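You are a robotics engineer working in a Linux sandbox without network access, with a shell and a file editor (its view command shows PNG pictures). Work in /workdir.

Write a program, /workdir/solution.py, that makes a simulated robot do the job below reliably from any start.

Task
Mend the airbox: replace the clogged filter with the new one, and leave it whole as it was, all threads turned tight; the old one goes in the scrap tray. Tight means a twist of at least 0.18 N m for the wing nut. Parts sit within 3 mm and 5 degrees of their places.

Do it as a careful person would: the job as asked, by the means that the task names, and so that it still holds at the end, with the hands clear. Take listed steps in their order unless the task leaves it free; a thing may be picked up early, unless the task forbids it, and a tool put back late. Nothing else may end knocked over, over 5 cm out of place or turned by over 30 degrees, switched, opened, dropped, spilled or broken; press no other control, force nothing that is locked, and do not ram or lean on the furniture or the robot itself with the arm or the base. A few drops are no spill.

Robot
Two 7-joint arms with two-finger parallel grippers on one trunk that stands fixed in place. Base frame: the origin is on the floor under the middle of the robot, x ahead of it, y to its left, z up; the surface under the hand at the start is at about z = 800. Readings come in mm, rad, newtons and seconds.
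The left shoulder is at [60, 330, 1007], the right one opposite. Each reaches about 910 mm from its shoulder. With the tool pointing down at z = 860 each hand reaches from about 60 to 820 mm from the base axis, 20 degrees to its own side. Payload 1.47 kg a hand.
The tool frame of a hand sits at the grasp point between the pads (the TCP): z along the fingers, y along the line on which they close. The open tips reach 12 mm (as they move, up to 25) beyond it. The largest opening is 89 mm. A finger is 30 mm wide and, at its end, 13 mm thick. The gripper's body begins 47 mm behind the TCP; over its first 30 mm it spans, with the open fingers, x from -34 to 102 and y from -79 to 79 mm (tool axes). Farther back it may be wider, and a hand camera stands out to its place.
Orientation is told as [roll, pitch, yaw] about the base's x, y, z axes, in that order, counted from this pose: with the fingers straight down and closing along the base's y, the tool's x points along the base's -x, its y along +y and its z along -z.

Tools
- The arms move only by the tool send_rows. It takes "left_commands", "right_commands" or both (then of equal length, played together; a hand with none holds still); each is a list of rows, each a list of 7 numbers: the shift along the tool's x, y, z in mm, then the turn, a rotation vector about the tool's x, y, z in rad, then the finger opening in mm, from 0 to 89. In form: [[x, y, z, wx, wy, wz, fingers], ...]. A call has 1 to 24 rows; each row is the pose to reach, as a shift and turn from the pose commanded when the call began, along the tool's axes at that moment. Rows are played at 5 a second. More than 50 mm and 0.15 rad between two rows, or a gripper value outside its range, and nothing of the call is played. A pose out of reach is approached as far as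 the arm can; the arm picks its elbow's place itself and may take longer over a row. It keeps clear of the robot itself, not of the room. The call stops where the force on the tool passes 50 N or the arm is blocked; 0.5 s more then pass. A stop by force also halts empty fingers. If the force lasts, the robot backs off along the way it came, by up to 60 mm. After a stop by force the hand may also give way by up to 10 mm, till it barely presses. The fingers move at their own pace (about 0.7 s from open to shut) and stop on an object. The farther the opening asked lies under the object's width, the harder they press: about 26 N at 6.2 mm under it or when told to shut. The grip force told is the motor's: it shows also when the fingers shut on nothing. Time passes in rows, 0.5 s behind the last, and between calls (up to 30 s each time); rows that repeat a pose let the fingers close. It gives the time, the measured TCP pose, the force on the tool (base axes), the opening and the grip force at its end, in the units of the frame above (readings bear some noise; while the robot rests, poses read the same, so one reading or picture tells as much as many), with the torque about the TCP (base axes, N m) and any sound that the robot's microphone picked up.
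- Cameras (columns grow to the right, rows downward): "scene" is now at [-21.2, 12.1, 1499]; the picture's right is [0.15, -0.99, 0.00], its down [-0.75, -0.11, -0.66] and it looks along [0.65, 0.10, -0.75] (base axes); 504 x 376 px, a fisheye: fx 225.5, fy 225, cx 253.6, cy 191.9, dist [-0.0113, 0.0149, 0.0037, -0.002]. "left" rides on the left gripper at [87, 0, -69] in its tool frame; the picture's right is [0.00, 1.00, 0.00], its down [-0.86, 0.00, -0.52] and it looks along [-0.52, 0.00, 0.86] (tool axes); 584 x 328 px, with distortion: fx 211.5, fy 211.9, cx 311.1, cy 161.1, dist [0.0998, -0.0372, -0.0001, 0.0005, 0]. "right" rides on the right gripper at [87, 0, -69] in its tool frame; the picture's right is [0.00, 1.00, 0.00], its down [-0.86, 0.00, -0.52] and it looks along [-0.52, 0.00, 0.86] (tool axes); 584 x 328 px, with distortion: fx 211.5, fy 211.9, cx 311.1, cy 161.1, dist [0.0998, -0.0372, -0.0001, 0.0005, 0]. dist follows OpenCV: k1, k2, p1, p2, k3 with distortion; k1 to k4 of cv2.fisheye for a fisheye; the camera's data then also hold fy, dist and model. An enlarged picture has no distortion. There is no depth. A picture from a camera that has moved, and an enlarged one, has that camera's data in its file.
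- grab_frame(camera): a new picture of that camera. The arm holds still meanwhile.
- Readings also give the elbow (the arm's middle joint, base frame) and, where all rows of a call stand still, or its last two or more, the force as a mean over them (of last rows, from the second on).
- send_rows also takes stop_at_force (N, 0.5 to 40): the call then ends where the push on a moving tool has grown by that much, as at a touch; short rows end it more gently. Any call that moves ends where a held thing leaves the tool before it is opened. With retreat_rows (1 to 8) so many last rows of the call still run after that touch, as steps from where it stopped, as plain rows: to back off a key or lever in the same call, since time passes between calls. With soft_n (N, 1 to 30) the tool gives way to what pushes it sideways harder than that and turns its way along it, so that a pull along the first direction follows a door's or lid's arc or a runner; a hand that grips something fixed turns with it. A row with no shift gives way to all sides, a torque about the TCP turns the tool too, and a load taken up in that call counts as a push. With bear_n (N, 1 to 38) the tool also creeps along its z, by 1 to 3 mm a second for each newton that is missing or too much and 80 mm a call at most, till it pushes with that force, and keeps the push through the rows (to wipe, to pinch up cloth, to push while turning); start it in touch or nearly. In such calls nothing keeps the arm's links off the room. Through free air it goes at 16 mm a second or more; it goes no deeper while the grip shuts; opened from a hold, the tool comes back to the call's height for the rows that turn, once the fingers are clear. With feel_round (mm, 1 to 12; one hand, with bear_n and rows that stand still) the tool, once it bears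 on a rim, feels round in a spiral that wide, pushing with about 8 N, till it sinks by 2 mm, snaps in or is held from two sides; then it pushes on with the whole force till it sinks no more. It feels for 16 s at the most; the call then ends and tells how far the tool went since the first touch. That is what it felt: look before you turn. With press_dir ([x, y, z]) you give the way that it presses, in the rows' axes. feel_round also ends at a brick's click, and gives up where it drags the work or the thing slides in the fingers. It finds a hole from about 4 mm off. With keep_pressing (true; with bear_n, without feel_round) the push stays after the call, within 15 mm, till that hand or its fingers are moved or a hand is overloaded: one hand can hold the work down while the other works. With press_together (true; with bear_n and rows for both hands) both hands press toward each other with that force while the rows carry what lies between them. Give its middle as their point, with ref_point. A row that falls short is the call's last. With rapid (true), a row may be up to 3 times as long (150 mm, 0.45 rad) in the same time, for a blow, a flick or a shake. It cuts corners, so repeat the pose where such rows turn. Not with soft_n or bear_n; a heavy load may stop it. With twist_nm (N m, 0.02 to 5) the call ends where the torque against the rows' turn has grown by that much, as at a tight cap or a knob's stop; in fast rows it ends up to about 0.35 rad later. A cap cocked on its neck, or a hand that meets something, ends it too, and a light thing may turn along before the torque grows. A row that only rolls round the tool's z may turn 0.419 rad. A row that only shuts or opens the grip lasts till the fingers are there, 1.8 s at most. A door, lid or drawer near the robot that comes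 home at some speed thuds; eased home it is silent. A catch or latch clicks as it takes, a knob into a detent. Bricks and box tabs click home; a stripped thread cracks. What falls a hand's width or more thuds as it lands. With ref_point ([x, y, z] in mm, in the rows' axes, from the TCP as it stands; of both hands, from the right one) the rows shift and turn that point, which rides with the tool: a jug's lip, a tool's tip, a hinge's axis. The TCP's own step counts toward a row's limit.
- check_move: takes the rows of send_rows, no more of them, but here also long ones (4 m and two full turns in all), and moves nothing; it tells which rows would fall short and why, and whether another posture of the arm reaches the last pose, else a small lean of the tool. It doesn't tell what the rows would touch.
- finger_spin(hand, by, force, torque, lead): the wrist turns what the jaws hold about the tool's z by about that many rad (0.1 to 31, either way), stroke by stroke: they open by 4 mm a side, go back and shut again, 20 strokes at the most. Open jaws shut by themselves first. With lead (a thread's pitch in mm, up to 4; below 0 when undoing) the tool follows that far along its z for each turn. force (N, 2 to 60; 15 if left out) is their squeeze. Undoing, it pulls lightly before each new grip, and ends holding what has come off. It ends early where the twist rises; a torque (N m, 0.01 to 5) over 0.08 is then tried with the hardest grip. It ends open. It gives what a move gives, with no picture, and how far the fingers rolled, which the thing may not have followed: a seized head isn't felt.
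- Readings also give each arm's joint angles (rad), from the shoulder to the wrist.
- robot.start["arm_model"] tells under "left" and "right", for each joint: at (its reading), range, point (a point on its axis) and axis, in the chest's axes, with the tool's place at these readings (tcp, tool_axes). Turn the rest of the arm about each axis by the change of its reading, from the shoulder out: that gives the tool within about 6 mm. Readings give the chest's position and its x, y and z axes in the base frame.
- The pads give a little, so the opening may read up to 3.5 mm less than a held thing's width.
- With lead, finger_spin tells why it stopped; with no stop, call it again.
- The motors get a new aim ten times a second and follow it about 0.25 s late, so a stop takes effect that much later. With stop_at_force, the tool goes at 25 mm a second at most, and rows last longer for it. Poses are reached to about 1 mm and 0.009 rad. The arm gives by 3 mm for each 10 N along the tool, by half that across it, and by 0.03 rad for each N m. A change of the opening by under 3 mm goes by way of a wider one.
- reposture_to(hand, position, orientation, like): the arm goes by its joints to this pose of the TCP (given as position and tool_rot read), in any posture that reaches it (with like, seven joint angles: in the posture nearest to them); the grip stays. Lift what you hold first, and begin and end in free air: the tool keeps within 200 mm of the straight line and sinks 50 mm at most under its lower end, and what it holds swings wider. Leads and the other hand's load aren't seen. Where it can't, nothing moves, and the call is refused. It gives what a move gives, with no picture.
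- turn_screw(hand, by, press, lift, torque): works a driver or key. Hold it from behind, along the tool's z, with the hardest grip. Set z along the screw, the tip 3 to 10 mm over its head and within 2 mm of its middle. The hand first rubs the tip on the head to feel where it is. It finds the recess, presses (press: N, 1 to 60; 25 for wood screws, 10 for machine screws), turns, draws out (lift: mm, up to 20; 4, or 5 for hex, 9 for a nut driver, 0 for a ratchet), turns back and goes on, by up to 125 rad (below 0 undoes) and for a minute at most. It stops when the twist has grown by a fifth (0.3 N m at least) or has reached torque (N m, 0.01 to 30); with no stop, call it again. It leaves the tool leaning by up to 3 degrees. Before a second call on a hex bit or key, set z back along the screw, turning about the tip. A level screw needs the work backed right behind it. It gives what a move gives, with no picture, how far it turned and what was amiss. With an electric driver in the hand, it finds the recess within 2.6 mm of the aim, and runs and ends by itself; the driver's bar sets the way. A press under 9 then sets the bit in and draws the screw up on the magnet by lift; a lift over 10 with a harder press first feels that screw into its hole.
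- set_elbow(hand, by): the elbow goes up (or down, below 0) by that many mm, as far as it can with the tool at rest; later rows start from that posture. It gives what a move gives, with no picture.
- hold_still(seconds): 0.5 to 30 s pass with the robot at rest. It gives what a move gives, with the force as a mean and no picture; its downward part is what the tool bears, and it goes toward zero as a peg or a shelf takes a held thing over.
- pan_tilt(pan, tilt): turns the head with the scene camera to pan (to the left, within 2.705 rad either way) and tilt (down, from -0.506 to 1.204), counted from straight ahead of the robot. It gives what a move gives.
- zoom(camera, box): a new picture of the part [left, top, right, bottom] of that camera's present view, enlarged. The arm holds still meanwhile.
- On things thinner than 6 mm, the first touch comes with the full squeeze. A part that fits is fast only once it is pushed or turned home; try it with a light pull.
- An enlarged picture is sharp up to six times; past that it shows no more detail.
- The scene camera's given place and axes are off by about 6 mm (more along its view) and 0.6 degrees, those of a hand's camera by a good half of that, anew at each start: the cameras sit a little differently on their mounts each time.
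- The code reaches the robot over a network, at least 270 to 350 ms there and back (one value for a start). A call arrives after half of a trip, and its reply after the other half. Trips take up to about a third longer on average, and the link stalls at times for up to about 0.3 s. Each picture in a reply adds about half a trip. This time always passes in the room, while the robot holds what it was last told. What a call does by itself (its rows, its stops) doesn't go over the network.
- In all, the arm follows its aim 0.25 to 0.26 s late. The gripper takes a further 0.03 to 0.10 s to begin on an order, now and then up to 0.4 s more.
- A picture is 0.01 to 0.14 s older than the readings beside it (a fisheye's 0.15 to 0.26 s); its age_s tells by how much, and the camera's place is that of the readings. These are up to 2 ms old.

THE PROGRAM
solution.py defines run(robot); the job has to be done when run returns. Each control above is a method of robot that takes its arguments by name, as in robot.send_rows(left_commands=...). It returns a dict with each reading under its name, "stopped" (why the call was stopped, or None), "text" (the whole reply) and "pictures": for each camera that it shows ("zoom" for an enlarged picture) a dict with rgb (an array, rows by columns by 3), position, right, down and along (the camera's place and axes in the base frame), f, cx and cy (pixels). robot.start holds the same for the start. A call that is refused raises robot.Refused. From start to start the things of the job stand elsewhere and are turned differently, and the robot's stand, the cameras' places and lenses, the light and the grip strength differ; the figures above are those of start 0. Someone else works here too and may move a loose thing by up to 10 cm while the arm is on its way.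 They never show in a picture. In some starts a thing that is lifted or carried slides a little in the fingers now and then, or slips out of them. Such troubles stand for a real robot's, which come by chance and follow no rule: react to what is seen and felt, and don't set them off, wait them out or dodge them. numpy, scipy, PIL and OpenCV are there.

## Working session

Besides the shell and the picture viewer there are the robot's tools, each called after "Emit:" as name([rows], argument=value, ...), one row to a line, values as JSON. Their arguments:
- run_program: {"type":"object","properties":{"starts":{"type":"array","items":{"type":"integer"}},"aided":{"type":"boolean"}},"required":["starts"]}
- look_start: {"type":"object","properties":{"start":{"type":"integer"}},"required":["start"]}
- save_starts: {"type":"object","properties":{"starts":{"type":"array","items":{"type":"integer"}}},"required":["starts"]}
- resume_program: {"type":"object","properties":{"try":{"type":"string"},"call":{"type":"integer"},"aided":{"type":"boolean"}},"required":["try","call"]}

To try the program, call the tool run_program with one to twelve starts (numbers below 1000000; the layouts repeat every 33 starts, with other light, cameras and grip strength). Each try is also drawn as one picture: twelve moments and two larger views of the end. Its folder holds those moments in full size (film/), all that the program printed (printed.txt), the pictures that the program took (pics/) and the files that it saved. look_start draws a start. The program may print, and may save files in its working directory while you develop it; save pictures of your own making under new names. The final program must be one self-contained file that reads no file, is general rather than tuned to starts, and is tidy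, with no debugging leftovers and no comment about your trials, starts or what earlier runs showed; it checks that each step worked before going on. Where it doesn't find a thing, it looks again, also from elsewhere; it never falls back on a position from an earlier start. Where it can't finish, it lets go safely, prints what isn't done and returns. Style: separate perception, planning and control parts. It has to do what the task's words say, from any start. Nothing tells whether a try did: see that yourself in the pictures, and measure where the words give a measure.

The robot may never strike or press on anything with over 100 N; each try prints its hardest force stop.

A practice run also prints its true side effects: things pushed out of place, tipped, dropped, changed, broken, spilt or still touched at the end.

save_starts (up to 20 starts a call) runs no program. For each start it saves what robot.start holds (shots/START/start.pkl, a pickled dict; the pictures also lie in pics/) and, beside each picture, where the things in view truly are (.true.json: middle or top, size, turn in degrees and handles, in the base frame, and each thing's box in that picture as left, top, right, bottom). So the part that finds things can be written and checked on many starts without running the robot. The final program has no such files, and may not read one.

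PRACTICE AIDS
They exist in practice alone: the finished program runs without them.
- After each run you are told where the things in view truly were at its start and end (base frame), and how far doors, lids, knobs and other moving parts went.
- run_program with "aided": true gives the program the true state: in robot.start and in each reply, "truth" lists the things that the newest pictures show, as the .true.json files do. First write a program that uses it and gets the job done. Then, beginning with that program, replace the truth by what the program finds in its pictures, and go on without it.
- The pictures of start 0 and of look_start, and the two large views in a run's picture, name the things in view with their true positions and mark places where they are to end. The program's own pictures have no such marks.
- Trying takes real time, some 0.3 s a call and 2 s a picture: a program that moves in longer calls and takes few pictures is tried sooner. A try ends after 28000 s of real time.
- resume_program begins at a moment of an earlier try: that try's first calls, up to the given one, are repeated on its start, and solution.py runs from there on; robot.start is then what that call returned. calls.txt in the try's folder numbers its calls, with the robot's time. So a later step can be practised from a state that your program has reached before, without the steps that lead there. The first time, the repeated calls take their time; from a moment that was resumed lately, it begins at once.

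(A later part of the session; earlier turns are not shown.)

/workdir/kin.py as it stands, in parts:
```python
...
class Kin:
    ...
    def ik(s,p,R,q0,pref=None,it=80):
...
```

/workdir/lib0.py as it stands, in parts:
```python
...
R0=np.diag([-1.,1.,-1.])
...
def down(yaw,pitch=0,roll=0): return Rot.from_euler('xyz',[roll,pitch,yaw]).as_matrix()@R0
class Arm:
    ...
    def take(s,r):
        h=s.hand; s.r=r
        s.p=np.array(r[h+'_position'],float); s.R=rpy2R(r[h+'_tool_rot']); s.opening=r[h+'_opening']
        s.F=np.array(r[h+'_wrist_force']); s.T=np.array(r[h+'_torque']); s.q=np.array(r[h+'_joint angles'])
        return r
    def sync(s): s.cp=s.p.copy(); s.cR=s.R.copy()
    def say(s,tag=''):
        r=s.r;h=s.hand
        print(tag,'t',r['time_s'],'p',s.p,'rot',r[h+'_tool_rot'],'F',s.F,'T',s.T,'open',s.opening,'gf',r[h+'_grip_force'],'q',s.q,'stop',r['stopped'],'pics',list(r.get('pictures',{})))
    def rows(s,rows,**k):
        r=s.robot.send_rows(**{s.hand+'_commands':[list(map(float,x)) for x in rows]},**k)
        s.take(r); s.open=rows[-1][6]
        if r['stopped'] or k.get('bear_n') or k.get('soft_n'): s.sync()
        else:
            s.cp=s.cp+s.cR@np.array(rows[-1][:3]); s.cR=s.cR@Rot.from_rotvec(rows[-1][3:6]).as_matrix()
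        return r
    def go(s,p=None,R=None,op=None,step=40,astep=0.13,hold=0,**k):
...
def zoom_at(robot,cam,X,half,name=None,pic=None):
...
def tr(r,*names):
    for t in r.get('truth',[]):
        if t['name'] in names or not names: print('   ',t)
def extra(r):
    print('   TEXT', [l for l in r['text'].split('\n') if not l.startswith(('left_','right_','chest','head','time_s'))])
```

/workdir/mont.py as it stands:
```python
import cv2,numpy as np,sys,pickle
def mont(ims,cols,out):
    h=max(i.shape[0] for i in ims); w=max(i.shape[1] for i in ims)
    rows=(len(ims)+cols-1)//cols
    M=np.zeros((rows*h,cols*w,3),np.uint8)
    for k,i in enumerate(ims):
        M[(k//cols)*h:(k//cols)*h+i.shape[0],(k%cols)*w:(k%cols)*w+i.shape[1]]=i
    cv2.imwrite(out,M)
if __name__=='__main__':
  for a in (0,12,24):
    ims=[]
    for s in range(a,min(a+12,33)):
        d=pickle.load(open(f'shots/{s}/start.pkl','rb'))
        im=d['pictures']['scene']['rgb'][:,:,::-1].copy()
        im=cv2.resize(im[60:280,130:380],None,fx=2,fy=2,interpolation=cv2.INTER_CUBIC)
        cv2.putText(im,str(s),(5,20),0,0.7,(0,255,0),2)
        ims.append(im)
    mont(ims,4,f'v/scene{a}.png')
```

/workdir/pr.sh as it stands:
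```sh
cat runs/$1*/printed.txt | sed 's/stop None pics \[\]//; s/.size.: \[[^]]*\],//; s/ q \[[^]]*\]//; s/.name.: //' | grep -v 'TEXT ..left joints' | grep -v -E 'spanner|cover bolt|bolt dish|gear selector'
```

```bash
cd /workdir; bash pr.sh 013 | head -14; python3 -c "
from mont import *
d='runs/013_start0/'
import os
mont([cv2.imread(d+n+'.png') for n in ['u0','u1','o0','o1','b0','b1','s0'] if os.path.exists(d+n+'.png')],3,'v/m.png')"
```

```text
tilted t 126.0 p [ 561.3  159.9 1153.4] rot [1.18, 0.329, 3.011] F [ 0.2 -0.9 -0.5] T [ 0.02  0.02 -0.01] open 36.9 gf 25.5 
    {'grey airbox cover', 'centre': [562.0, 112.0, 1134.0],  'yaw': -160.0, 'tilt': 69, 'foot_top_z': [1065.0, 1204.0]}
rep t 128.4 p [ 559.8 -120.5 1010.4] rot [0.003, 1.303, -1.568] F [ 0.9  0.  -1. ] T [-0.02 -0.01  0.  ] open 88.8 gf 0.1 
b t 131.1 p [ 559.9 -120.5  978.6] rot [3.121, 1.445, 1.55] F [ 0.6  0.  -0.2] T [-0.02  0.01 -0.01] open 88.8 gf 0.0 
   TEXT ["right joints allow a turn about the tool's z of: [5.411, -0.524]"]
touch t 142.5 p [681.3 245.9 889.7] rot [-0.001, 0.0, 2.791] F [-0.5 -0.4  0.4] T [0.   0.02 0.  ] open 36.9 gf 26.2 stop stopped in row 6 (left hand): the force on the tool changed by as much as was asked; the commanded pose now lies on the row's line, as far along as the tool got pics []
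    {'grey airbox cover', 'centre': [681.0, 246.0, 839.0],  'yaw': -135.0, 'tilt': 0, 'foot_top_z': [800.0, 877.0]}
    {'grey airbox cover', 'centre': [681.0, 246.0, 838.0],  'yaw': -135.0, 'tilt': 0, 'foot_top_z': [800.0, 877.0]}
at old t 149.4 p [651.7 127.  890.6] rot [-0.001, 0.0, 2.791] F [-0.4 -0.5  0.2] T [ 0.01 -0.01 -0.02] open 80.0 gf 0.1 
grip t 151.0 p [649.8 127.6 889.7] rot [0.0, 0.0, 2.791] F [-0.2  0.2  1. ] T [-0.02 -0.01 -0.01] open 55.2 gf 25.2 
lift t 154.1 p [649.9 125.8 895.6] rot [-0.001, 0.0, 2.791] F [-0.7 -0.3  0.2] T [-0.02  0.01 -0.03] open 55.2 gf 24.9 
    {'clogged filter', 'centre': [651.0, 127.0, 864.0],  'yaw': -135.0, 'tilt': 0, 'foot_top_z': [835.0, 893.0]}
lift t 155.5 p [649.6 127.1 901.7] rot [-0.001, 0.0, 2.791] F [ 0.2  0.3 -1.3] T [ 0.    0.03 -0.01] open 55.2 gf 24.9 
    {'clogged filter', 'centre': [651.0, 127.0, 870.0],  'yaw': -135.0, 'tilt': 0, 'foot_top_z': [841.0, 899.0]}
```

View /workdir/v/m.png

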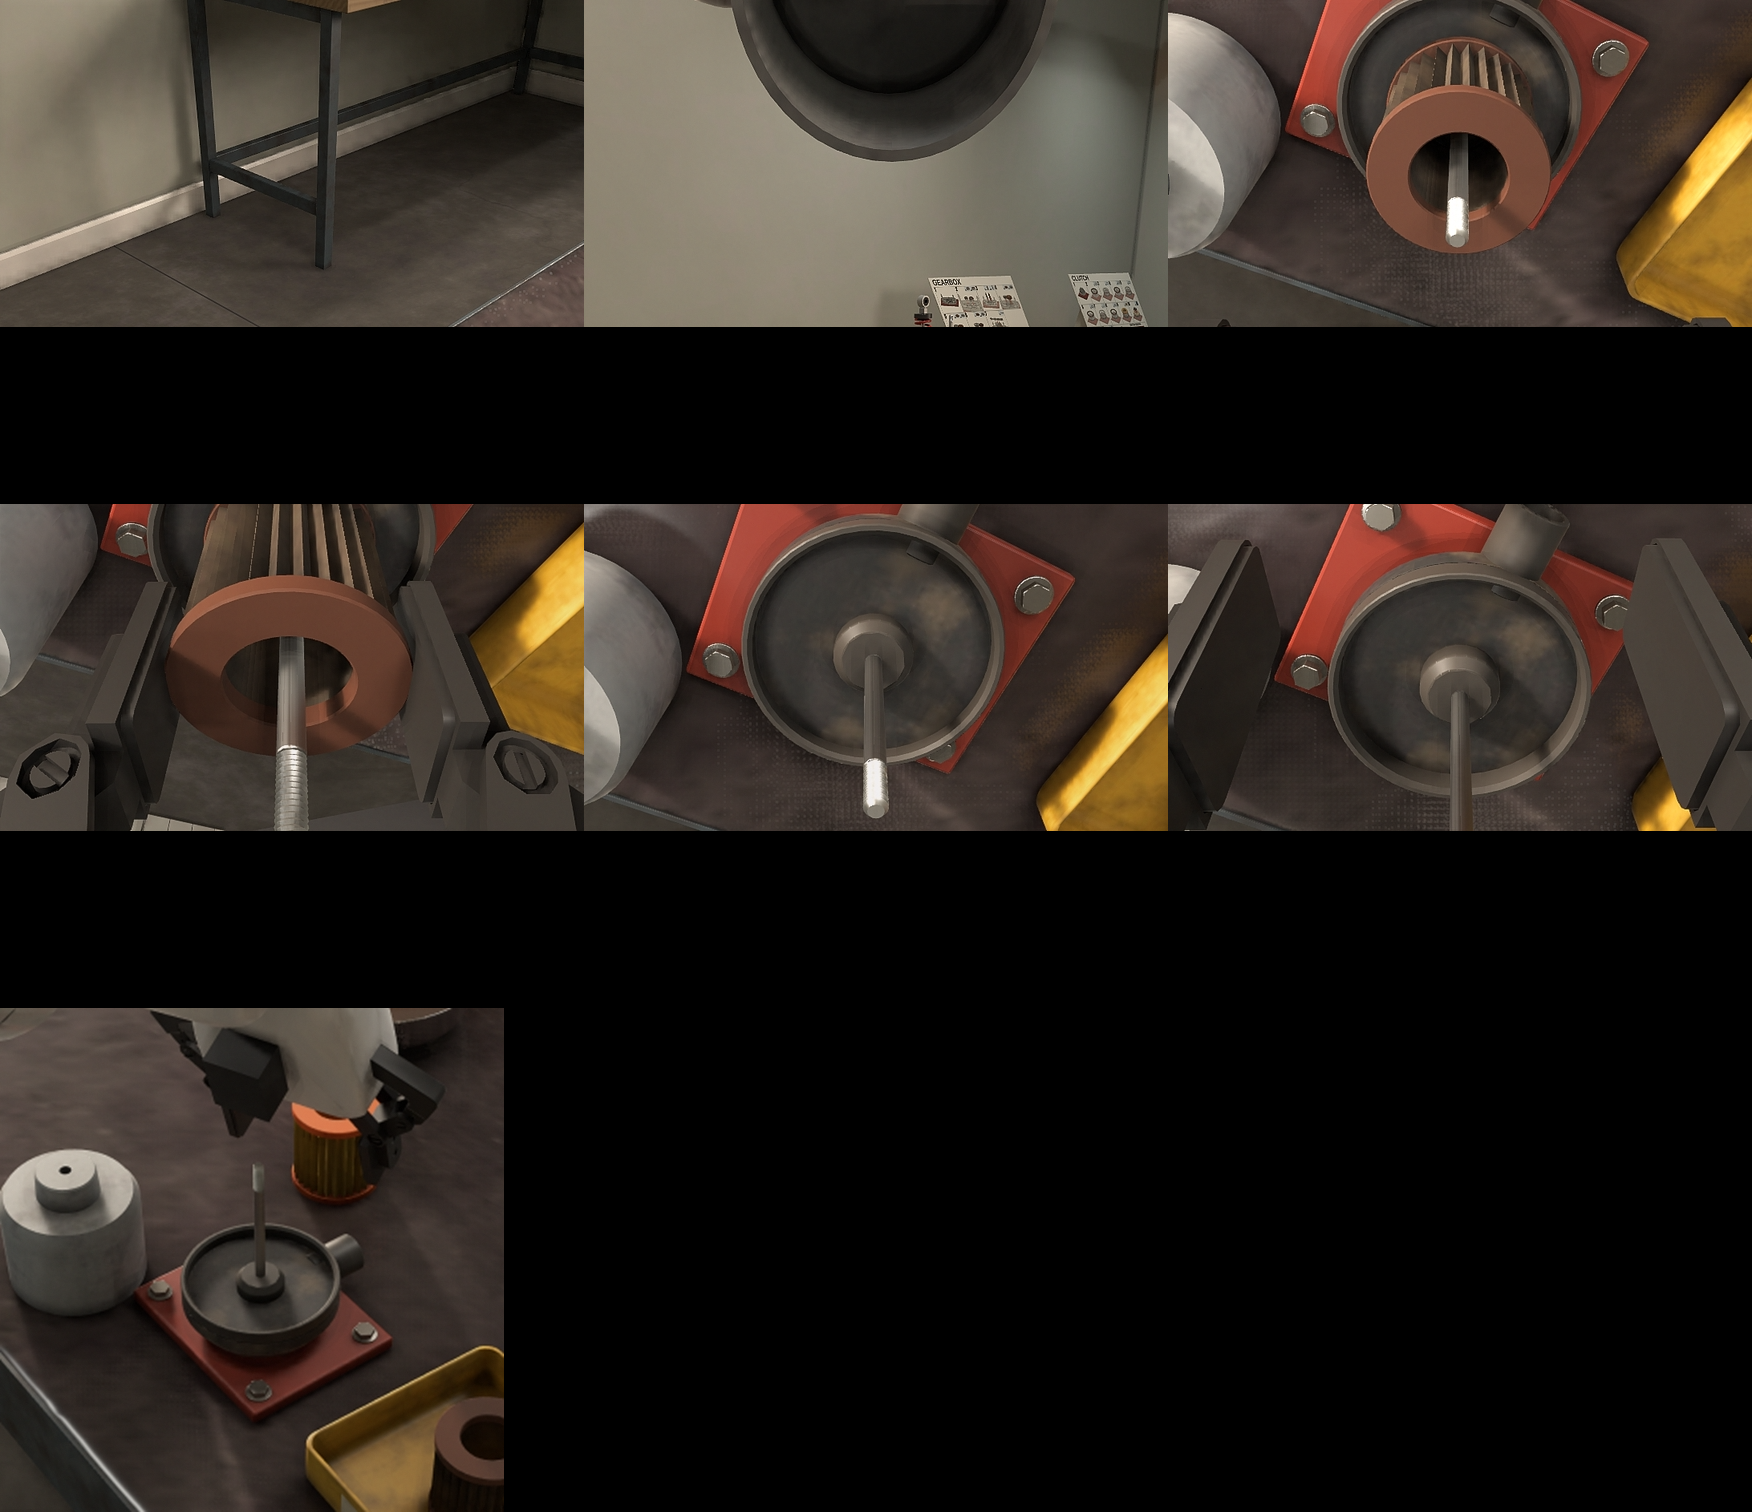

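```bash
cd /workdir; tail -1 runs/013_start0/calls.txt; cat >> lib0.py <<'E'
np.set_printoptions(precision=3,suppress=True,linewidth=200)
def R2rpy(R): return Rot.from_matrix(R@R0).as_euler('xyz')
def rep(robot,a,p,R,like=None):
    k={} if like is None else dict(like=[float(x) for x in like])
    a.take(robot.reposture_to(hand=a.hand,position=[float(x) for x in p],orientation=[float(x) for x in R2rpy(R)],**k)); a.cp=np.array(p,float); a.cR=R.copy(); a.say('rep')
def lean(az,t,spin=np.pi): return (Rot.from_euler('z',az)*Rot.from_euler('y',-t)*Rot.from_euler('z',spin)).as_matrix()@R0
E
cat > exp.py <<'E'
def run(robot):
    a=Arm(robot,'left'); a.open=80
    c=np.array([650.5,127.3,0]); a.cp=np.array([650.5,127.3,980]); a.cR=down(np.radians(160))
    Rk=a.cR.copy()
    R=lean(np.radians(-18),np.radians(25))
    G=np.array([788,101,846.]); P=G-R[:,2]*8
    a.go(P+[0,0,130],R); a.go(P+[0,0,60]); zoom_at(robot,'left',G,60,'f0')
    a.go(P,hold=1); a.say('at new'); a.go(op=40,hold=1); a.say('grip'); tr(a.r,'new filter'); zoom_at(robot,'left',G,80,'f1')
    a.go(P+[0,0,140]); tr(a.r,'new filter')
    off=P-[788,101,0]
    for dx in (4,3,2,0):
        a.go(c+off+[dx,0,140]); a.go(c+off+[dx,0,50]); tr(a.r,'new filter')
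        a.go(c+off+[dx,0,25],stop_at_force=6,step=4); a.say('touch %d'%dx); print((a.p-off-c)); tr(a.r,'new filter')
        if dx: a.go(c+off+[dx,0,50])
    a.go(op=80,hold=1); a.go(a.cp+[0,0,90]); tr(a.r,'new filter')
    a.go([681,246,980],Rk,op=60); a.go([681,246,887],hold=1); a.go(op=25,hold=1); a.say('grip cover')
    a.go([681,246,1030]); tr(a.r,'grey airbox cover')
    a.go(c+[0,0,1030],hold=1);
    for d in ((0,0),(1.5,0),(3,0),(4.5,0),(0,1.5),(0,3),(0,-1.5),(0,-3),(-3,0)):
        a.go(c+[*d,960],hold=1); tr(a.r,'grey airbox cover')
        a.go(c+[*d,912],stop_at_force=5,step=4); a.say('touch %s'%(d,)); tr(a.r,'grey airbox cover')
        a.go([a.cp[0],a.cp[1],960])
    a.go(c+[0,0,960],hold=1)
E
cat lib0.py kin.py exp.py > solution.py
```

```text
102 176.1 s send_rows
```

Emit:
resume_program(try="013_start0", call=102, aided=true)

```text
start 0: the program ran to its end; ended at 260 s after 59 calls; force stops 0; side effects: af cover is still touched; picture: runs/014_start0/film.png
truly, at the start (base frame, mm): new filter middle [788.0, 101.0, 829.0], turned -101.0 degrees; grey airbox cover middle [651.0, 127.0, 870.0], turned -135.0 degrees; wing nut middle [651.0, 127.0, 917.0], turned -135.0 degrees; scrap tray top [528.0, -10.0, 804.0], turned -137.0 degrees; scrap tray middle [528.0, -10.0, 815.0], turned -137.0 degrees
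truly, at the end (base frame, mm): new filter middle [650.0, 128.0, 859.0], turned -101.0 degrees; grey airbox cover middle [653.0, 127.0, 912.0], turned -136.0 degrees; clogged filter middle [527.0, -11.0, 833.0], turned -135.0 degrees; scrap tray top [528.0, -10.0, 804.0], turned -137.0 degrees; scrap tray middle [528.0, -10.0, 815.0], turned -137.0 degrees; spanner middle [651.0, -311.0, 804.0], turned -43.0 degrees; spanner middle [683.0, -279.0, 803.0], turned -43.0 degrees; bolt dish middle [972.0, 95.0, 821.0], turned -135.0 degrees; cover bolt middle [921.0, -133.0, 938.0], turned -135.0 degrees; oil filler cap middle [845.0, -357.0, 915.0], turned -135.0 degrees
truly, parts that move: gear selector star turns from 0 (shut) to 216 (open) degrees: 0 at the start, 0 to 0 on the way, 0 at the end; main shaft turns from 0 (shut) to 360 (open) degrees: 0 at the start, 0 to 0 on the way, 0 at the end; crankshaft turns from 0 (shut) to 360 (open) degrees: 0 at the start, 0 to 0 on the way, 0 at the end; right carton flap turns from 0 (shut) to 190 (open) degrees: -0 at the start, -0 to -0 on the way, -0 at the end
[872.0, 949.0]}
touch (0, 3) t 243.3 p [648.8 130.3 948.6] rot [0.003, -0.003, 2.787] F [-0.8 -1.9  1.3] T [-0.09  0.03 -0.01] open 36.5 gf 26.1 q [ 0.342  0.55  -0.024  1.342  0.017  1.253 -0.037] stop stopped in row 5 (left hand): the force on the tool changed by as much as was asked; the commanded pose now lies on the row's line, as far along as the tool got pics []
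    {'name': 'grey airbox cover', 'centre': [651.0, 129.0, 900.0], 'size': [84.0, 84.0, 77.0], 'yaw': -136.0, 'tilt': 1, 'foot_top_z': [861.0, 939.0]}
    {'name': 'grey airbox cover', 'centre': [652.0, 127.0, 912.0], 'size': [84.0, 84.0, 77.0], 'yaw': -136.0, 'tilt': 0, 'foot_top_z': [873.0, 950.0]}
touch (0, -1.5) t 247.6 p [650.2 127.1 946.7] rot [-0.005, -0.012, 2.791] F [-1.5  0.3 -0.3] T [0.01 0.04 0.  ] open 36.5 gf 25.7 q [ 0.349  0.565 -0.024  1.319  0.007  1.269 -0.024] stop stopped in row 6 (left hand): the force on the tool changed by as much as was asked; the commanded pose now lies on the row's line, as far along as the tool got pics []
    {'name': 'grey airbox cover', 'centre': [652.0, 127.0, 899.0], 'size': [84.0, 84.0, 77.0], 'yaw': -136.0, 'tilt': 0, 'foot_top_z': [861.0, 938.0]}
    {'name': 'grey airbox cover', 'centre': [654.0, 123.0, 913.0], 'size': [84.0, 84.0, 77.0], 'yaw': -136.0, 'tilt': 0, 'foot_top_z': [874.0, 951.0]}
touch (0, -3) t 251.8 p [652.2 125.5 949.6] rot [-0.008, -0.006, 2.791] F [-0.1  0.6 -0.5] T [ 0.03  0.02 -0.04] open 36.5 gf 25.1 q [ 0.351  0.572 -0.023  1.299  0.005  1.278 -0.021] stop stopped in row 5 (left hand): the force on the tool changed by as much as was asked; the commanded pose now lies on the row's line, as far along as the tool got pics []
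    {'name': 'grey airbox cover', 'centre': [654.0, 125.0, 902.0], 'size': [84.0, 84.0, 77.0], 'yaw': -136.0, 'tilt': 0, 'foot_top_z': [864.0, 941.0]}
    {'name': 'grey airbox cover', 'centre': [649.0, 128.0, 914.0], 'size': [84.0, 84.0, 77.0], 'yaw': -136.0, 'tilt': 1, 'foot_top_z': [874.0, 953.0]}
touch (-3, 0) t 257.5 p [647.5 126.4 918.1] rot [-0.007, -0.002, 2.792] F [0.8 0.6 0.6] T [-0.08 -0.05  0.02] open 36.5 gf 26.1 q [ 0.347  0.569 -0.019  1.4    0.005  1.178 -0.019] stop stopped in row 12 (left hand): the force on the tool changed by as much as was asked; the commanded pose now lies on the row's line, as far along as the tool got pics []
    {'name': 'grey airbox cover', 'centre': [650.0, 127.0, 870.0], 'size': [84.0, 84.0, 77.0], 'yaw': -136.0, 'tilt': 0, 'foot_top_z': [831.0, 908.0]}
```

```bash
cd /workdir; bash pr.sh 014 | sed 's/stop stopped in row \([0-9]*\).*/STOP \1/'
```

```text
at new t 182.2 p [785.8 103.6 861.5] rot [-0.003, 0.434, 2.831] F [ 0.3 -0.3 -0.8] T [ 0.01  0.01 -0.04] open 79.3 gf 0.0 
grip t 183.6 p [785.9 103.6 862. ] rot [-0.002, 0.436, 2.83] F [ 0.5 -0.2  1.3] T [-0.07 -0.03 -0.01] open 55.2 gf 26.3 
    {'new filter', 'centre': [789.0, 102.0, 829.0],  'yaw': -101.0, 'tilt': 0, 'foot_top_z': [800.0, 858.0]}
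    {'new filter', 'centre': [787.0, 102.0, 966.0],  'yaw': -101.0, 'tilt': 0, 'foot_top_z': [937.0, 995.0]}
    {'new filter', 'centre': [654.0, 125.0, 877.0],  'yaw': -101.0, 'tilt': 0, 'foot_top_z': [848.0, 906.0]}
touch 4 t 191.4 p [649.4 128.6 891.8] rot [-0.001, 0.435, 2.832] F [-2.6  0.6  1.2] T [-0.02  0.1   0.01] open 55.2 gf 26.0 STOP 7
[ 2.115  0.255 38.55 ]
    {'new filter', 'centre': [652.0, 127.0, 860.0],  'yaw': -101.0, 'tilt': 1, 'foot_top_z': [830.0, 889.0]}
    {'new filter', 'centre': [653.0, 129.0, 872.0],  'yaw': -101.0, 'tilt': 1, 'foot_top_z': [842.0, 901.0]}
touch 3 t 197.0 p [649.9 127.6 891.7] rot [0.001, 0.432, 2.831] F [-0.8 -0.1  0.7] T [-0.01 -0.03  0.01] open 55.2 gf 25.8 STOP 5
[ 2.615 -0.745 38.45 ]
    {'new filter', 'centre': [652.0, 128.0, 860.0],  'yaw': -101.0, 'tilt': 2, 'foot_top_z': [830.0, 890.0]}
    {'new filter', 'centre': [652.0, 127.0, 871.0],  'yaw': -101.0, 'tilt': 2, 'foot_top_z': [841.0, 900.0]}
touch 2 t 202.9 p [650.  127.6 892.5] rot [-0.002, 0.437, 2.829] F [ 0.3 -0.2  0.5] T [ 0.   -0.02  0.01] open 55.2 gf 26.3 STOP 6
[ 2.715 -0.745 39.25 ]
    {'new filter', 'centre': [652.0, 127.0, 860.0],  'yaw': -101.0, 'tilt': 2, 'foot_top_z': [830.0, 890.0]}
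    {'new filter', 'centre': [648.0, 130.0, 871.0],  'yaw': -101.0, 'tilt': 2, 'foot_top_z': [841.0, 901.0]}
touch 0 t 208.8 p [647.5 128.4 893. ] rot [0.003, 0.447, 2.829] F [ 0.7 -2.1  1.2] T [-0.12 -0.08  0.  ] open 55.2 gf 25.5 STOP 6
[ 0.215  0.055 39.75 ]
    {'new filter', 'centre': [650.0, 128.0, 859.0],  'yaw': -101.0, 'tilt': 1, 'foot_top_z': [830.0, 889.0]}
    {'new filter', 'centre': [650.0, 128.0, 859.0],  'yaw': -101.0, 'tilt': 0, 'foot_top_z': [830.0, 888.0]}
grip cover t 216.5 p [681.2 244.5 885.2] rot [-0.006, -0.009, 2.797] F [-0.2 -0.2  0. ] T [0.01 0.   0.01] open 36.5 gf 25.1 
    {'grey airbox cover', 'centre': [681.0, 244.0, 980.0],  'yaw': -136.0, 'tilt': 0, 'foot_top_z': [942.0, 1019.0]}
    {'grey airbox cover', 'centre': [653.0, 128.0, 909.0],  'yaw': -136.0, 'tilt': 0, 'foot_top_z': [871.0, 948.0]}
touch (0, 0) t 223.1 p [651.  126.4 948.3] rot [-0.005, -0.012, 2.795] F [-1.6  0.5 -0.8] T [0.01 0.03 0.01] open 36.5 gf 25.7 STOP 5
    {'grey airbox cover', 'centre': [653.0, 127.0, 900.0],  'yaw': -136.0, 'tilt': 0, 'foot_top_z': [861.0, 938.0]}
    {'grey airbox cover', 'centre': [655.0, 128.0, 913.0],  'yaw': -136.0, 'tilt': 0, 'foot_top_z': [875.0, 951.0]}
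touch (1.5, 0) t 227.3 p [652.2 128.4 948.7] rot [-0.005, -0.012, 2.795] F [-0.6 -0.5 -0.2] T [-0.06 -0.01  0.01] open 36.5 gf 25.8 STOP 6
    {'grey airbox cover', 'centre': [653.0, 128.0, 900.0],  'yaw': -136.0, 'tilt': 0, 'foot_top_z': [862.0, 939.0]}
    {'grey airbox cover', 'centre': [657.0, 128.0, 912.0],  'yaw': -136.0, 'tilt': 0, 'foot_top_z': [874.0, 951.0]}
touch (3, 0) t 231.2 p [653.8 127.  950.4] rot [-0.005, -0.012, 2.795] F [-1.6  0.4  0.4] T [ 0.03  0.   -0.02] open 36.5 gf 25.6 STOP 5
    {'grey airbox cover', 'centre': [655.0, 127.0, 902.0],  'yaw': -136.0, 'tilt': 0, 'foot_top_z': [864.0, 941.0]}
    {'grey airbox cover', 'centre': [656.0, 127.0, 912.0],  'yaw': -136.0, 'tilt': 0, 'foot_top_z': [873.0, 950.0]}
touch (4.5, 0) t 235.1 p [655.7 125.3 950.8] rot [-0.006, -0.01, 2.792] F [1.5 0.6 0.3] T [0.03 0.01 0.01] open 36.5 gf 25.5 STOP 4
    {'grey airbox cover', 'centre': [656.0, 126.0, 903.0],  'yaw': -136.0, 'tilt': 0, 'foot_top_z': [864.0, 942.0]}
    {'grey airbox cover', 'centre': [651.0, 130.0, 913.0],  'yaw': -136.0, 'tilt': 0, 'foot_top_z': [875.0, 952.0]}
touch (0, 1.5) t 239.2 p [650.  129.3 947. ] rot [-0.002, -0.008, 2.791] F [ 0.  -2.4  0.1] T [-0.06 -0.03  0.01] open 36.5 gf 25.8 STOP 6
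    {'grey airbox cover', 'centre': [651.0, 129.0, 899.0],  'yaw': -136.0, 'tilt': 0, 'foot_top_z': [861.0, 938.0]}
    {'grey airbox cover', 'centre': [653.0, 131.0, 911.0],  'yaw': -136.0, 'tilt': 0, 'foot_top_z': [872.0, 949.0]}
touch (0, 3) t 243.3 p [648.8 130.3 948.6] rot [0.003, -0.003, 2.787] F [-0.8 -1.9  1.3] T [-0.09  0.03 -0.01] open 36.5 gf 26.1 STOP 5
    {'grey airbox cover', 'centre': [651.0, 129.0, 900.0],  'yaw': -136.0, 'tilt': 1, 'foot_top_z': [861.0, 939.0]}
    {'grey airbox cover', 'centre': [652.0, 127.0, 912.0],  'yaw': -136.0, 'tilt': 0, 'foot_top_z': [873.0, 950.0]}
touch (0, -1.5) t 247.6 p [650.2 127.1 946.7] rot [-0.005, -0.012, 2.791] F [-1.5  0.3 -0.3] T [0.01 0.04 0.  ] open 36.5 gf 25.7 STOP 6
    {'grey airbox cover', 'centre': [652.0, 127.0, 899.0],  'yaw': -136.0, 'tilt': 0, 'foot_top_z': [861.0, 938.0]}
    {'grey airbox cover', 'centre': [654.0, 123.0, 913.0],  'yaw': -136.0, 'tilt': 0, 'foot_top_z': [874.0, 951.0]}
touch (0, -3) t 251.8 p [652.2 125.5 949.6] rot [-0.008, -0.006, 2.791] F [-0.1  0.6 -0.5] T [ 0.03  0.02 -0.04] open 36.5 gf 25.1 STOP 5
    {'grey airbox cover', 'centre': [654.0, 125.0, 902.0],  'yaw': -136.0, 'tilt': 0, 'foot_top_z': [864.0, 941.0]}
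    {'grey airbox cover', 'centre': [649.0, 128.0, 914.0],  'yaw': -136.0, 'tilt': 1, 'foot_top_z': [874.0, 953.0]}
touch (-3, 0) t 257.5 p [647.5 126.4 918.1] rot [-0.007, -0.002, 2.792] F [0.8 0.6 0.6] T [-0.08 -0.05  0.02] open 36.5 gf 26.1 STOP 12
    {'grey airbox cover', 'centre': [650.0, 127.0, 870.0],  'yaw': -136.0, 'tilt': 0, 'foot_top_z': [831.0, 908.0]}
```

```bash
cd /workdir; tail -1 runs/014_start0/calls.txt; cat > exp.py <<'E'
def run(robot):
    a=Arm(robot,'left'); a.open=25
    c=np.array([650.5-2.3,127.3,0])
    for mode in ('soft','feel'):
      for d in ((2,0),(0,3),(-3.5,-1),(0,-5.5)):
        a.go(c+[*d,960],hold=1); a.sync(); tr(a.r,'grey airbox cover')
        a.go(c+[*d,912],stop_at_force=4,step=4); a.say('touch %s'%(d,)); tr(a.r,'grey airbox cover')
        if a.p[2]>940:
            if mode=='soft': r=a.rows([[0,0,0,0,0,0,25]]*12,bear_n=8,soft_n=1)
            else: r=a.rows([[0,0,0,0,0,0,25]]*4,bear_n=8,feel_round=6)
            a.say(mode); extra(r); tr(a.r,'grey airbox cover')
        a.go([a.cp[0],a.cp[1],960],down(np.radians(160)))
    a.go(c+[0,0,960],hold=1)
E
cat lib0.py kin.py exp.py > solution.py
```

```text
161 259.9 s send_rows
```

Emit:
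resume_program(try="014_start0", call=161, aided=true)

```text
start 0: the program ran to its end; ended at 310 s after 30 calls; force stops 0; side effects: af cover is still touched; picture: runs/015_start0/film.png
truly, at the start (base frame, mm): new filter middle [788.0, 101.0, 829.0], turned -101.0 degrees; grey airbox cover middle [651.0, 127.0, 870.0], turned -135.0 degrees; wing nut middle [651.0, 127.0, 917.0], turned -135.0 degrees; scrap tray top [528.0, -10.0, 804.0], turned -137.0 degrees; scrap tray middle [528.0, -10.0, 815.0], turned -137.0 degrees
truly, at the end (base frame, mm): new filter middle [651.0, 127.0, 859.0], turned -102.0 degrees; grey airbox cover middle [647.0, 129.0, 901.0], turned -136.0 degrees; clogged filter middle [527.0, -11.0, 833.0], turned -135.0 degrees; scrap tray top [528.0, -10.0, 804.0], turned -137.0 degrees; scrap tray middle [528.0, -10.0, 815.0], turned -137.0 degrees; spanner middle [651.0, -311.0, 804.0], turned -43.0 degrees; spanner middle [683.0, -279.0, 803.0], turned -43.0 degrees; bolt dish middle [972.0, 95.0, 821.0], turned -135.0 degrees; cover bolt middle [921.0, -133.0, 938.0], turned -135.0 degrees; oil filler cap middle [845.0, -357.0, 915.0], turned -135.0 degrees
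truly, parts that move: crankshaft turns from 0 (shut) to 360 (open) degrees: 0 at the start, 0 to 0 on the way, 0 at the end; main shaft turns from 0 (shut) to 360 (open) degrees: 0 at the start, 0 to 0 on the way, 0 at the end; right carton flap turns from 0 (shut) to 190 (open) degrees: -0 at the start, -0 to -0 on the way, -0 at the end
25.9 q [ 0.34   0.527 -0.009  1.367 -0.003  1.239 -0.007] stop stopped in row 5 (left hand): the force on the tool changed by as much as was asked; the commanded pose now lies on the row's line, as far along as the tool got pics []
    {'name': 'grey airbox cover', 'centre': [654.0, 126.0, 893.0], 'size': [84.0, 84.0, 77.0], 'yaw': -135.0, 'tilt': 11, 'foot_top_z': [845.0, 942.0]}
feel t 299.1 p [649.3 127.6 933.2] rot [-0.002, -0.048, 2.796] F [1.  0.2 0.3] T [ 0.02  0.05 -0.03] open 36.1 gf 25.6 q [ 0.335  0.606 -0.005  1.286 -0.002  1.299 -0.014] stop stopped in row 4 (left hand): it sank and bears again, or is held from two sides; the commanded pose is now the measured one pics []
   TEXT ["left joints allow a turn about the tool's z of: [3.316, -3.316]", 'the left tool went since the first touch: [3.3, -0.7, -18.5]', 'stopped in row 4 (left hand): it sank and bears again, or is held from two sides; the commanded pose is now the measured one']
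    {'name': 'grey airbox cover', 'centre': [653.0, 127.0, 875.0], 'size': [84.0, 84.0, 77.0], 'yaw': -135.0, 'tilt': 5, 'foot_top_z': [832.0, 918.0]}
    {'name': 'grey airbox cover', 'centre': [653.0, 124.0, 901.0], 'size': [84.0, 84.0, 77.0], 'yaw': -135.0, 'tilt': 4, 'foot_top_z': [859.0, 943.0]}
touch (0, -5.5) t 302.6 p [651.7 122.9 961.1] rot [-0.002, 0.003, 2.796] F [ 0.3  0.3 -0.1] T [0.06 0.   0.01] open 36.1 gf 26.1 q [ 0.339  0.55  -0.002  1.307 -0.002  1.281 -0.007] stop stopped in row 3 (left hand): the force on the tool changed by as much as was asked; the commanded pose now lies on the row's line, as far along as the tool got pics []
    {'name': 'grey airbox cover', 'centre': [650.0, 124.0, 901.0], 'size': [84.0, 84.0, 77.0], 'yaw': -135.0, 'tilt': 2, 'foot_top_z': [862.0, 941.0]}
feel t 307.6 p [650.5 126.  934.4] rot [-0.013, 0.0, 2.791] F [-0.1  0.4  0.4] T [-0.01 -0.02  0.01] open 36.1 gf 25.8 q [ 0.339  0.559 -0.003  1.372 -0.01   1.211 -0.009] stop stopped in row 4 (left hand): it sank and bears again, or is held from two sides; the commanded pose is now the measured one pics []
   TEXT ["left joints allow a turn about the tool's z of: [3.316, -3.316]", 'the left tool went since the first touch: [-0.2, 2.0, -25.3]', 'stopped in row 4 (left hand): it sank and bears again, or is held from two sides; the commanded pose is now the measured one']
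    {'name': 'grey airbox cover', 'centre': [650.0, 128.0, 875.0], 'size': [84.0, 84.0, 77.0], 'yaw': -136.0, 'tilt': 3, 'foot_top_z': [834.0, 915.0]}
```

```bash
cd /workdir; bash pr.sh 015 | sed 's/stop stopped in row \([0-9]*\).*as was asked.*/STOP \1/'
```

```text
    {'grey airbox cover', 'centre': [649.0, 129.0, 901.0],  'yaw': -136.0, 'tilt': 3, 'foot_top_z': [860.0, 943.0]}
touch (2, 0) t 260.4 p [650.5 126.7 938.8] rot [-0.006, -0.004, 2.793] F [ 3.5  0.1 -2.6] T [-0.02 -0.1   0.01] open 36.1 gf 26.1 STOP 8
    {'grey airbox cover', 'centre': [649.0, 128.0, 879.0],  'yaw': -136.0, 'tilt': 3, 'foot_top_z': [838.0, 920.0]}
    {'grey airbox cover', 'centre': [646.0, 130.0, 902.0],  'yaw': -136.0, 'tilt': 2, 'foot_top_z': [862.0, 942.0]}
touch (0, 3) t 264.1 p [645.5 130.1 958. ] rot [0.004, -0.006, 2.792] F [ 1.5 -1.  -0.5] T [-0.04  0.01 -0.01] open 36.1 gf 25.9 STOP 3
    {'grey airbox cover', 'centre': [652.0, 128.0, 900.0],  'yaw': -135.0, 'tilt': 9, 'foot_top_z': [853.0, 946.0]}
soft t 267.3 p [648.7 128.  943.5] rot [0.006, 0.003, 2.789] F [ 1.1 -1.1  4.2] T [-0.01  0.01  0.04] open 36.1 gf 25.6 
    {'grey airbox cover', 'centre': [654.0, 126.0, 885.0],  'yaw': -136.0, 'tilt': 7, 'foot_top_z': [840.0, 930.0]}
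    {'grey airbox cover', 'centre': [653.0, 126.0, 899.0],  'yaw': -135.0, 'tilt': 11, 'foot_top_z': [850.0, 947.0]}
touch (-3.5, -1) t 271.0 p [643.5 127.1 958.2] rot [-0.002, 0.002, 2.802] F [0.8 0.3 1. ] T [ 0.05 -0.06  0.03] open 36.1 gf 26.6 STOP 3
    {'grey airbox cover', 'centre': [652.0, 124.0, 900.0],  'yaw': -135.0, 'tilt': 11, 'foot_top_z': [852.0, 948.0]}
soft t 274.2 p [647.8 127.9 944. ] rot [-0.001, 0.0, 2.795] F [1.7 0.2 4.1] T [0.03 0.02 0.03] open 36.1 gf 25.6 
    {'grey airbox cover', 'centre': [654.0, 126.0, 886.0],  'yaw': -135.0, 'tilt': 8, 'foot_top_z': [840.0, 932.0]}
    {'grey airbox cover', 'centre': [652.0, 126.0, 897.0],  'yaw': -135.0, 'tilt': 4, 'foot_top_z': [855.0, 940.0]}
touch (0, -5.5) t 278.2 p [650.1 126.1 948.6] rot [-0.008, -0.014, 2.8] F [ 0.9  0.5 -0.7] T [0.02 0.04 0.  ] open 36.1 gf 25.7 STOP 4
    {'grey airbox cover', 'centre': [652.0, 126.0, 889.0],  'yaw': -135.0, 'tilt': 2, 'foot_top_z': [849.0, 930.0]}
soft t 281.4 p [649.4 126.9 933.2] rot [-0.004, -0.003, 2.798] F [ 1.9 -0.5  6.5] T [ 0.02 -0.07  0.  ] open 36.1 gf 25.5 
    {'grey airbox cover', 'centre': [651.0, 127.0, 875.0],  'yaw': -135.0, 'tilt': 3, 'foot_top_z': [834.0, 916.0]}
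    {'grey airbox cover', 'centre': [652.0, 127.0, 896.0],  'yaw': -136.0, 'tilt': 2, 'foot_top_z': [855.0, 936.0]}
touch (2, 0) t 286.1 p [647.7 127.1 932.8] rot [-0.001, -0.013, 2.79] F [ 1.5 -0.4 -0.1] T [ 0.07 -0.05 -0.01] open 36.1 gf 25.9 STOP 8
    {'grey airbox cover', 'centre': [651.0, 127.0, 875.0],  'yaw': -136.0, 'tilt': 2, 'foot_top_z': [834.0, 915.0]}
    {'grey airbox cover', 'centre': [652.0, 129.0, 902.0],  'yaw': -136.0, 'tilt': 3, 'foot_top_z': [861.0, 942.0]}
touch (0, 3) t 290.8 p [649.7 128.1 939.2] rot [0.004, 0.002, 2.789] F [ 2.2 -2.7 -0.7] T [-0.05 -0.06  0.01] open 36.1 gf 26.0 STOP 7
    {'grey airbox cover', 'centre': [652.0, 127.0, 880.0],  'yaw': -136.0, 'tilt': 3, 'foot_top_z': [839.0, 921.0]}
    {'grey airbox cover', 'centre': [647.0, 129.0, 902.0],  'yaw': -135.0, 'tilt': 3, 'foot_top_z': [861.0, 943.0]}
touch (-3.5, -1) t 294.7 p [647.  127.7 951.5] rot [-0.01, 0.009, 2.799] F [ 6.3  0.9 -2.1] T [ 0.02 -0.09  0.03] open 36.1 gf 25.9 STOP 5
    {'grey airbox cover', 'centre': [654.0, 126.0, 893.0],  'yaw': -135.0, 'tilt': 11, 'foot_top_z': [845.0, 942.0]}
feel t 299.1 p [649.3 127.6 933.2] rot [-0.002, -0.048, 2.796] F [1.  0.2 0.3] T [ 0.02  0.05 -0.03] open 36.1 gf 25.6 stop stopped in row 4 (left hand): it sank and bears again, or is held from two sides; the commanded pose is now the measured one pics []
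    {'grey airbox cover', 'centre': [653.0, 127.0, 875.0],  'yaw': -135.0, 'tilt': 5, 'foot_top_z': [832.0, 918.0]}
    {'grey airbox cover', 'centre': [653.0, 124.0, 901.0],  'yaw': -135.0, 'tilt': 4, 'foot_top_z': [859.0, 943.0]}
touch (0, -5.5) t 302.6 p [651.7 122.9 961.1] rot [-0.002, 0.003, 2.796] F [ 0.3  0.3 -0.1] T [0.06 0.   0.01] open 36.1 gf 26.1 STOP 3
    {'grey airbox cover', 'centre': [650.0, 124.0, 901.0],  'yaw': -135.0, 'tilt': 2, 'foot_top_z': [862.0, 941.0]}
feel t 307.6 p [650.5 126.  934.4] rot [-0.013, 0.0, 2.791] F [-0.1  0.4  0.4] T [-0.01 -0.02  0.01] open 36.1 gf 25.8 stop stopped in row 4 (left hand): it sank and bears again, or is held from two sides; the commanded pose is now the measured one pics []
    {'grey airbox cover', 'centre': [650.0, 128.0, 875.0],  'yaw': -136.0, 'tilt': 3, 'foot_top_z': [834.0, 915.0]}
```

```bash
cd /workdir; cat > exp.py <<'E'
def run(robot):
    a=Arm(robot,'left')
    K=Kin(robot.start['arm_model']['left'],np.array(robot.start['chest position']))
    c=np.array([650.5,127.3,0])
    p=c+[0,0,980]; R=down(np.radians(45))
    q,e=K.ik(p,R,[0.3,0.5,0,1.5,0,1.0,-2]); rep(robot,a,p,R,q)
    a.go(c+[0,0,935],op=46,hold=1); a.say('down')
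    zoom_at(robot,'left',c+[0,0,917],45,'n0')
    a.go(op=0,hold=1); a.say('grip');  zoom_at(robot,'left',c+[0,0,917],45,'n1')
    for k in range(8):
        a.rows([[0,0,0,0,0,-np.pi/32,0]]*3); a.say('loosen'); tr(a.r,'wing nut')
    a.rows([[0,0,0,0,0,-np.pi/8*k,0] for k in range(1,7)]); a.say('loosen'); tr(a.r,'wing nut')
    a.rows([[0,0,-0.5,0,0,0,46]]+[[0,0,-0.5,0,0,np.pi*k/8,46] for k in range(1,9)]); a.say('back')
    for i in range(14):
        rows=[[0,0,0,0,0,0,0]]+[[0,0,-0.5*k/8,0,0,-np.pi*k/8,0] for k in range(1,9)]
        back=[[0,0,-0.5,0,0,-np.pi,46]]+[[0,0,-0.5,0,0,-np.pi+np.pi*k/8,46] for k in range(1,9)]
        if i<8:
            a.rows(rows+back); a.say('stroke'); tr(a.r,'wing nut'); continue
        r=a.rows(rows+[[0,0,-4.5,0,0,-np.pi,0]]*3); a.say('turned'); F=a.F[2]; tr(r,'wing nut')
        if F>-2.5: break
        rows=[[0,0,4,0,0,0,0],[0,0,4,0,0,0,46]]+[[0,0,4,0,0,np.pi*k/8,46] for k in range(1,9)]
        r=a.rows(rows); a.say('back')
    a.go(c+[0,0,965]); a.say('up'); tr(a.r,'wing nut')
    zoom_at(robot,'left',a.p-[0,0,18],45,'n2')
    spot=np.array([680,245.,0])
    a.go(spot+[0,0,965],down(np.radians(180))); a.go(spot+[0,0,840]); tr(a.r,'wing nut')
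    a.go(spot+[0,0,815],stop_at_force=3,step=3); a.say('touch'); tr(a.r,'wing nut')
    z=a.p[2]
    a.go(op=40,hold=1); a.go(a.cp+[0,0,50]); tr(a.r,'wing nut')
    zoom_at(robot,'left',spot+[0,0,810],30,'n3')
    rep(robot,a,spot+[0,0,870],down(np.radians(180)),a.q)
    a.go(spot+[0,0,826.5],hold=1); a.go(op=0); a.say('regrip'); a.go(spot+[0,0,965]); tr(a.r,'wing nut')
    a.go(c+[0,0,965],down(np.radians(225))); rep(robot,a,c+[0,0,965],down(np.radians(225)),a.q); tr(a.r,'wing nut')
    zoom_at(robot,'left',a.p-[0,0,18],45,'n4')
    a.go(hold=1)
E
cat lib0.py kin.py exp.py > solution.py
```

```text
(no output)
```

Emit:
run_program(starts=[0], aided=true)

```text
start 0: the program ran to its end; ended at 111 s after 51 calls; force stops 0; side effects: af nut is still touched; picture: runs/016_start0/film.png
truly, at the start (base frame, mm): new filter middle [788.0, 101.0, 829.0], turned -101.0 degrees; grey airbox cover middle [651.0, 127.0, 870.0], turned -135.0 degrees; wing nut middle [651.0, 127.0, 917.0], turned -135.0 degrees; scrap tray top [528.0, -10.0, 804.0], turned -137.0 degrees; scrap tray middle [528.0, -10.0, 815.0], turned -137.0 degrees
truly, at the end (base frame, mm): new filter middle [788.0, 101.0, 829.0], turned -101.0 degrees; grey airbox cover middle [651.0, 127.0, 870.0], turned -135.0 degrees; wing nut middle [650.0, 127.0, 946.0], turned 27.0 degrees; scrap tray top [528.0, -10.0, 804.0], turned -137.0 degrees; scrap tray middle [528.0, -10.0, 815.0], turned -137.0 degrees; bolt dish middle [972.0, 95.0, 821.0], turned -135.0 degrees; cover bolt middle [921.0, -133.0, 938.0], turned -135.0 degrees; cover bolt middle [820.0, -226.0, 938.0], turned -135.0 degrees; gear selector star middle [864.0, -214.0, 913.0], turned to 0.0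 degrees (shut 0.0, open 216.0); spanner middle [683.0, -279.0, 803.0], turned -43.0 degrees
truly, parts that move: gear selector star turns from 0 (shut) to 216 (open) degrees: 0 at the start, 0 to 0 on the way, 0 at the end
 0, 'foot_top_z': [914.0, 932.0]}
back t 84.8 p [649.1 127.7 940.1] rot [0.002, -0.001, 0.778] F [ 0.  -0.1 -0.7] T [ 0.03 -0.01 -0.04] open 45.6 gf 0.1 q [ 0.272  0.559  0.084  1.351 -0.049  1.236 -2.004] stop None pics []
turned t 88.2 p [651.  127.7 945.2] rot [0.003, -0.001, -2.359] F [0.2 0.6 0.3] T [ 0.01 -0.01  0.  ] open 14.7 gf 26.0 q [ 0.658  0.602 -0.469  1.332  0.272  1.271  0.963] stop None pics []
    {'name': 'wing nut', 'centre': [651.0, 127.0, 928.0], 'size': [37.0, 15.0, 18.0], 'yaw': 26.0, 'tilt': 0, 'foot_top_z': [919.0, 937.0]}
up t 89.3 p [651.7 128.1 964.8] rot [0.003, -0.001, -2.359] F [0.8 1.2 0.5] T [-0.02  0.   -0.02] open 14.7 gf 26.2 q [ 0.649  0.595 -0.471  1.288  0.267  1.319  0.967] stop None pics []
    {'name': 'wing nut', 'centre': [652.0, 128.0, 946.0], 'size': [37.0, 15.0, 18.0], 'yaw': 26.0, 'tilt': 0, 'foot_top_z': [937.0, 955.0]}
    {'name': 'wing nut', 'centre': [681.0, 245.0, 823.0], 'size': [37.0, 15.0, 18.0], 'yaw': -19.0, 'tilt': 0, 'foot_top_z': [814.0, 832.0]}
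touch t 96.5 p [680.3 245.9 827.9] rot [-0.002, 0.002, -3.139] F [0.1 1.3 1. ] T [ 0.01 -0.01  0.  ] open 14.7 gf 25.7 q [ 0.396  0.7   -0.342  1.497  0.26   0.988 -0.012] stop stopped in row 7 (left hand): the force on the tool changed by as much as was asked; the commanded pose now lies on the row's line, as far along as the tool got pics []
    {'name': 'wing nut', 'centre': [679.0, 245.0, 809.0], 'size': [37.0, 15.0, 18.0], 'yaw': -19.0, 'tilt': 0, 'foot_top_z': [800.0, 818.0]}
    {'name': 'wing nut', 'centre': [679.0, 245.0, 809.0], 'size': [37.0, 15.0, 18.0], 'yaw': -19.0, 'tilt': 0, 'foot_top_z': [800.0, 818.0]}
rep t 101.1 p [679.5 245.5 868.8] rot [-0.002, 0.0, -3.139] F [0.1 0.8 0.4] T [-0.01  0.06  0.01] open 39.4 gf 0.0 q [ 0.398  0.646 -0.349  1.456  0.234  1.08   0.005] stop None pics []
regrip t 104.0 p [679.  245.1 826.3] rot [-0.002, 0.0, -3.139] F [-0.2  0.3  0. ] T [-0.02 -0.01  0.01] open 14.9 gf 26.3 q [ 0.389  0.698 -0.332  1.497  0.251  0.986 -0.007] stop None pics []
    {'name': 'wing nut', 'centre': [678.0, 242.0, 943.0], 'size': [37.0, 15.0, 18.0], 'yaw': -17.0, 'tilt': 1, 'foot_top_z': [933.0, 952.0]}
rep t 108.9 p [652.1 127.6 965.7] rot [0.001, 0.0, -2.356] F [ 0.1  0.3 -0.2] T [ 0.02  0.02 -0.02] open 14.9 gf 26.1 q [ 0.651  0.588 -0.468  1.293  0.264  1.318  0.97 ] stop None pics []
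    {'name': 'wing nut', 'centre': [650.0, 128.0, 946.0], 'size': [37.0, 15.0, 18.0], 'yaw': 27.0, 'tilt': 1, 'foot_top_z': [937.0, 956.0]}
```

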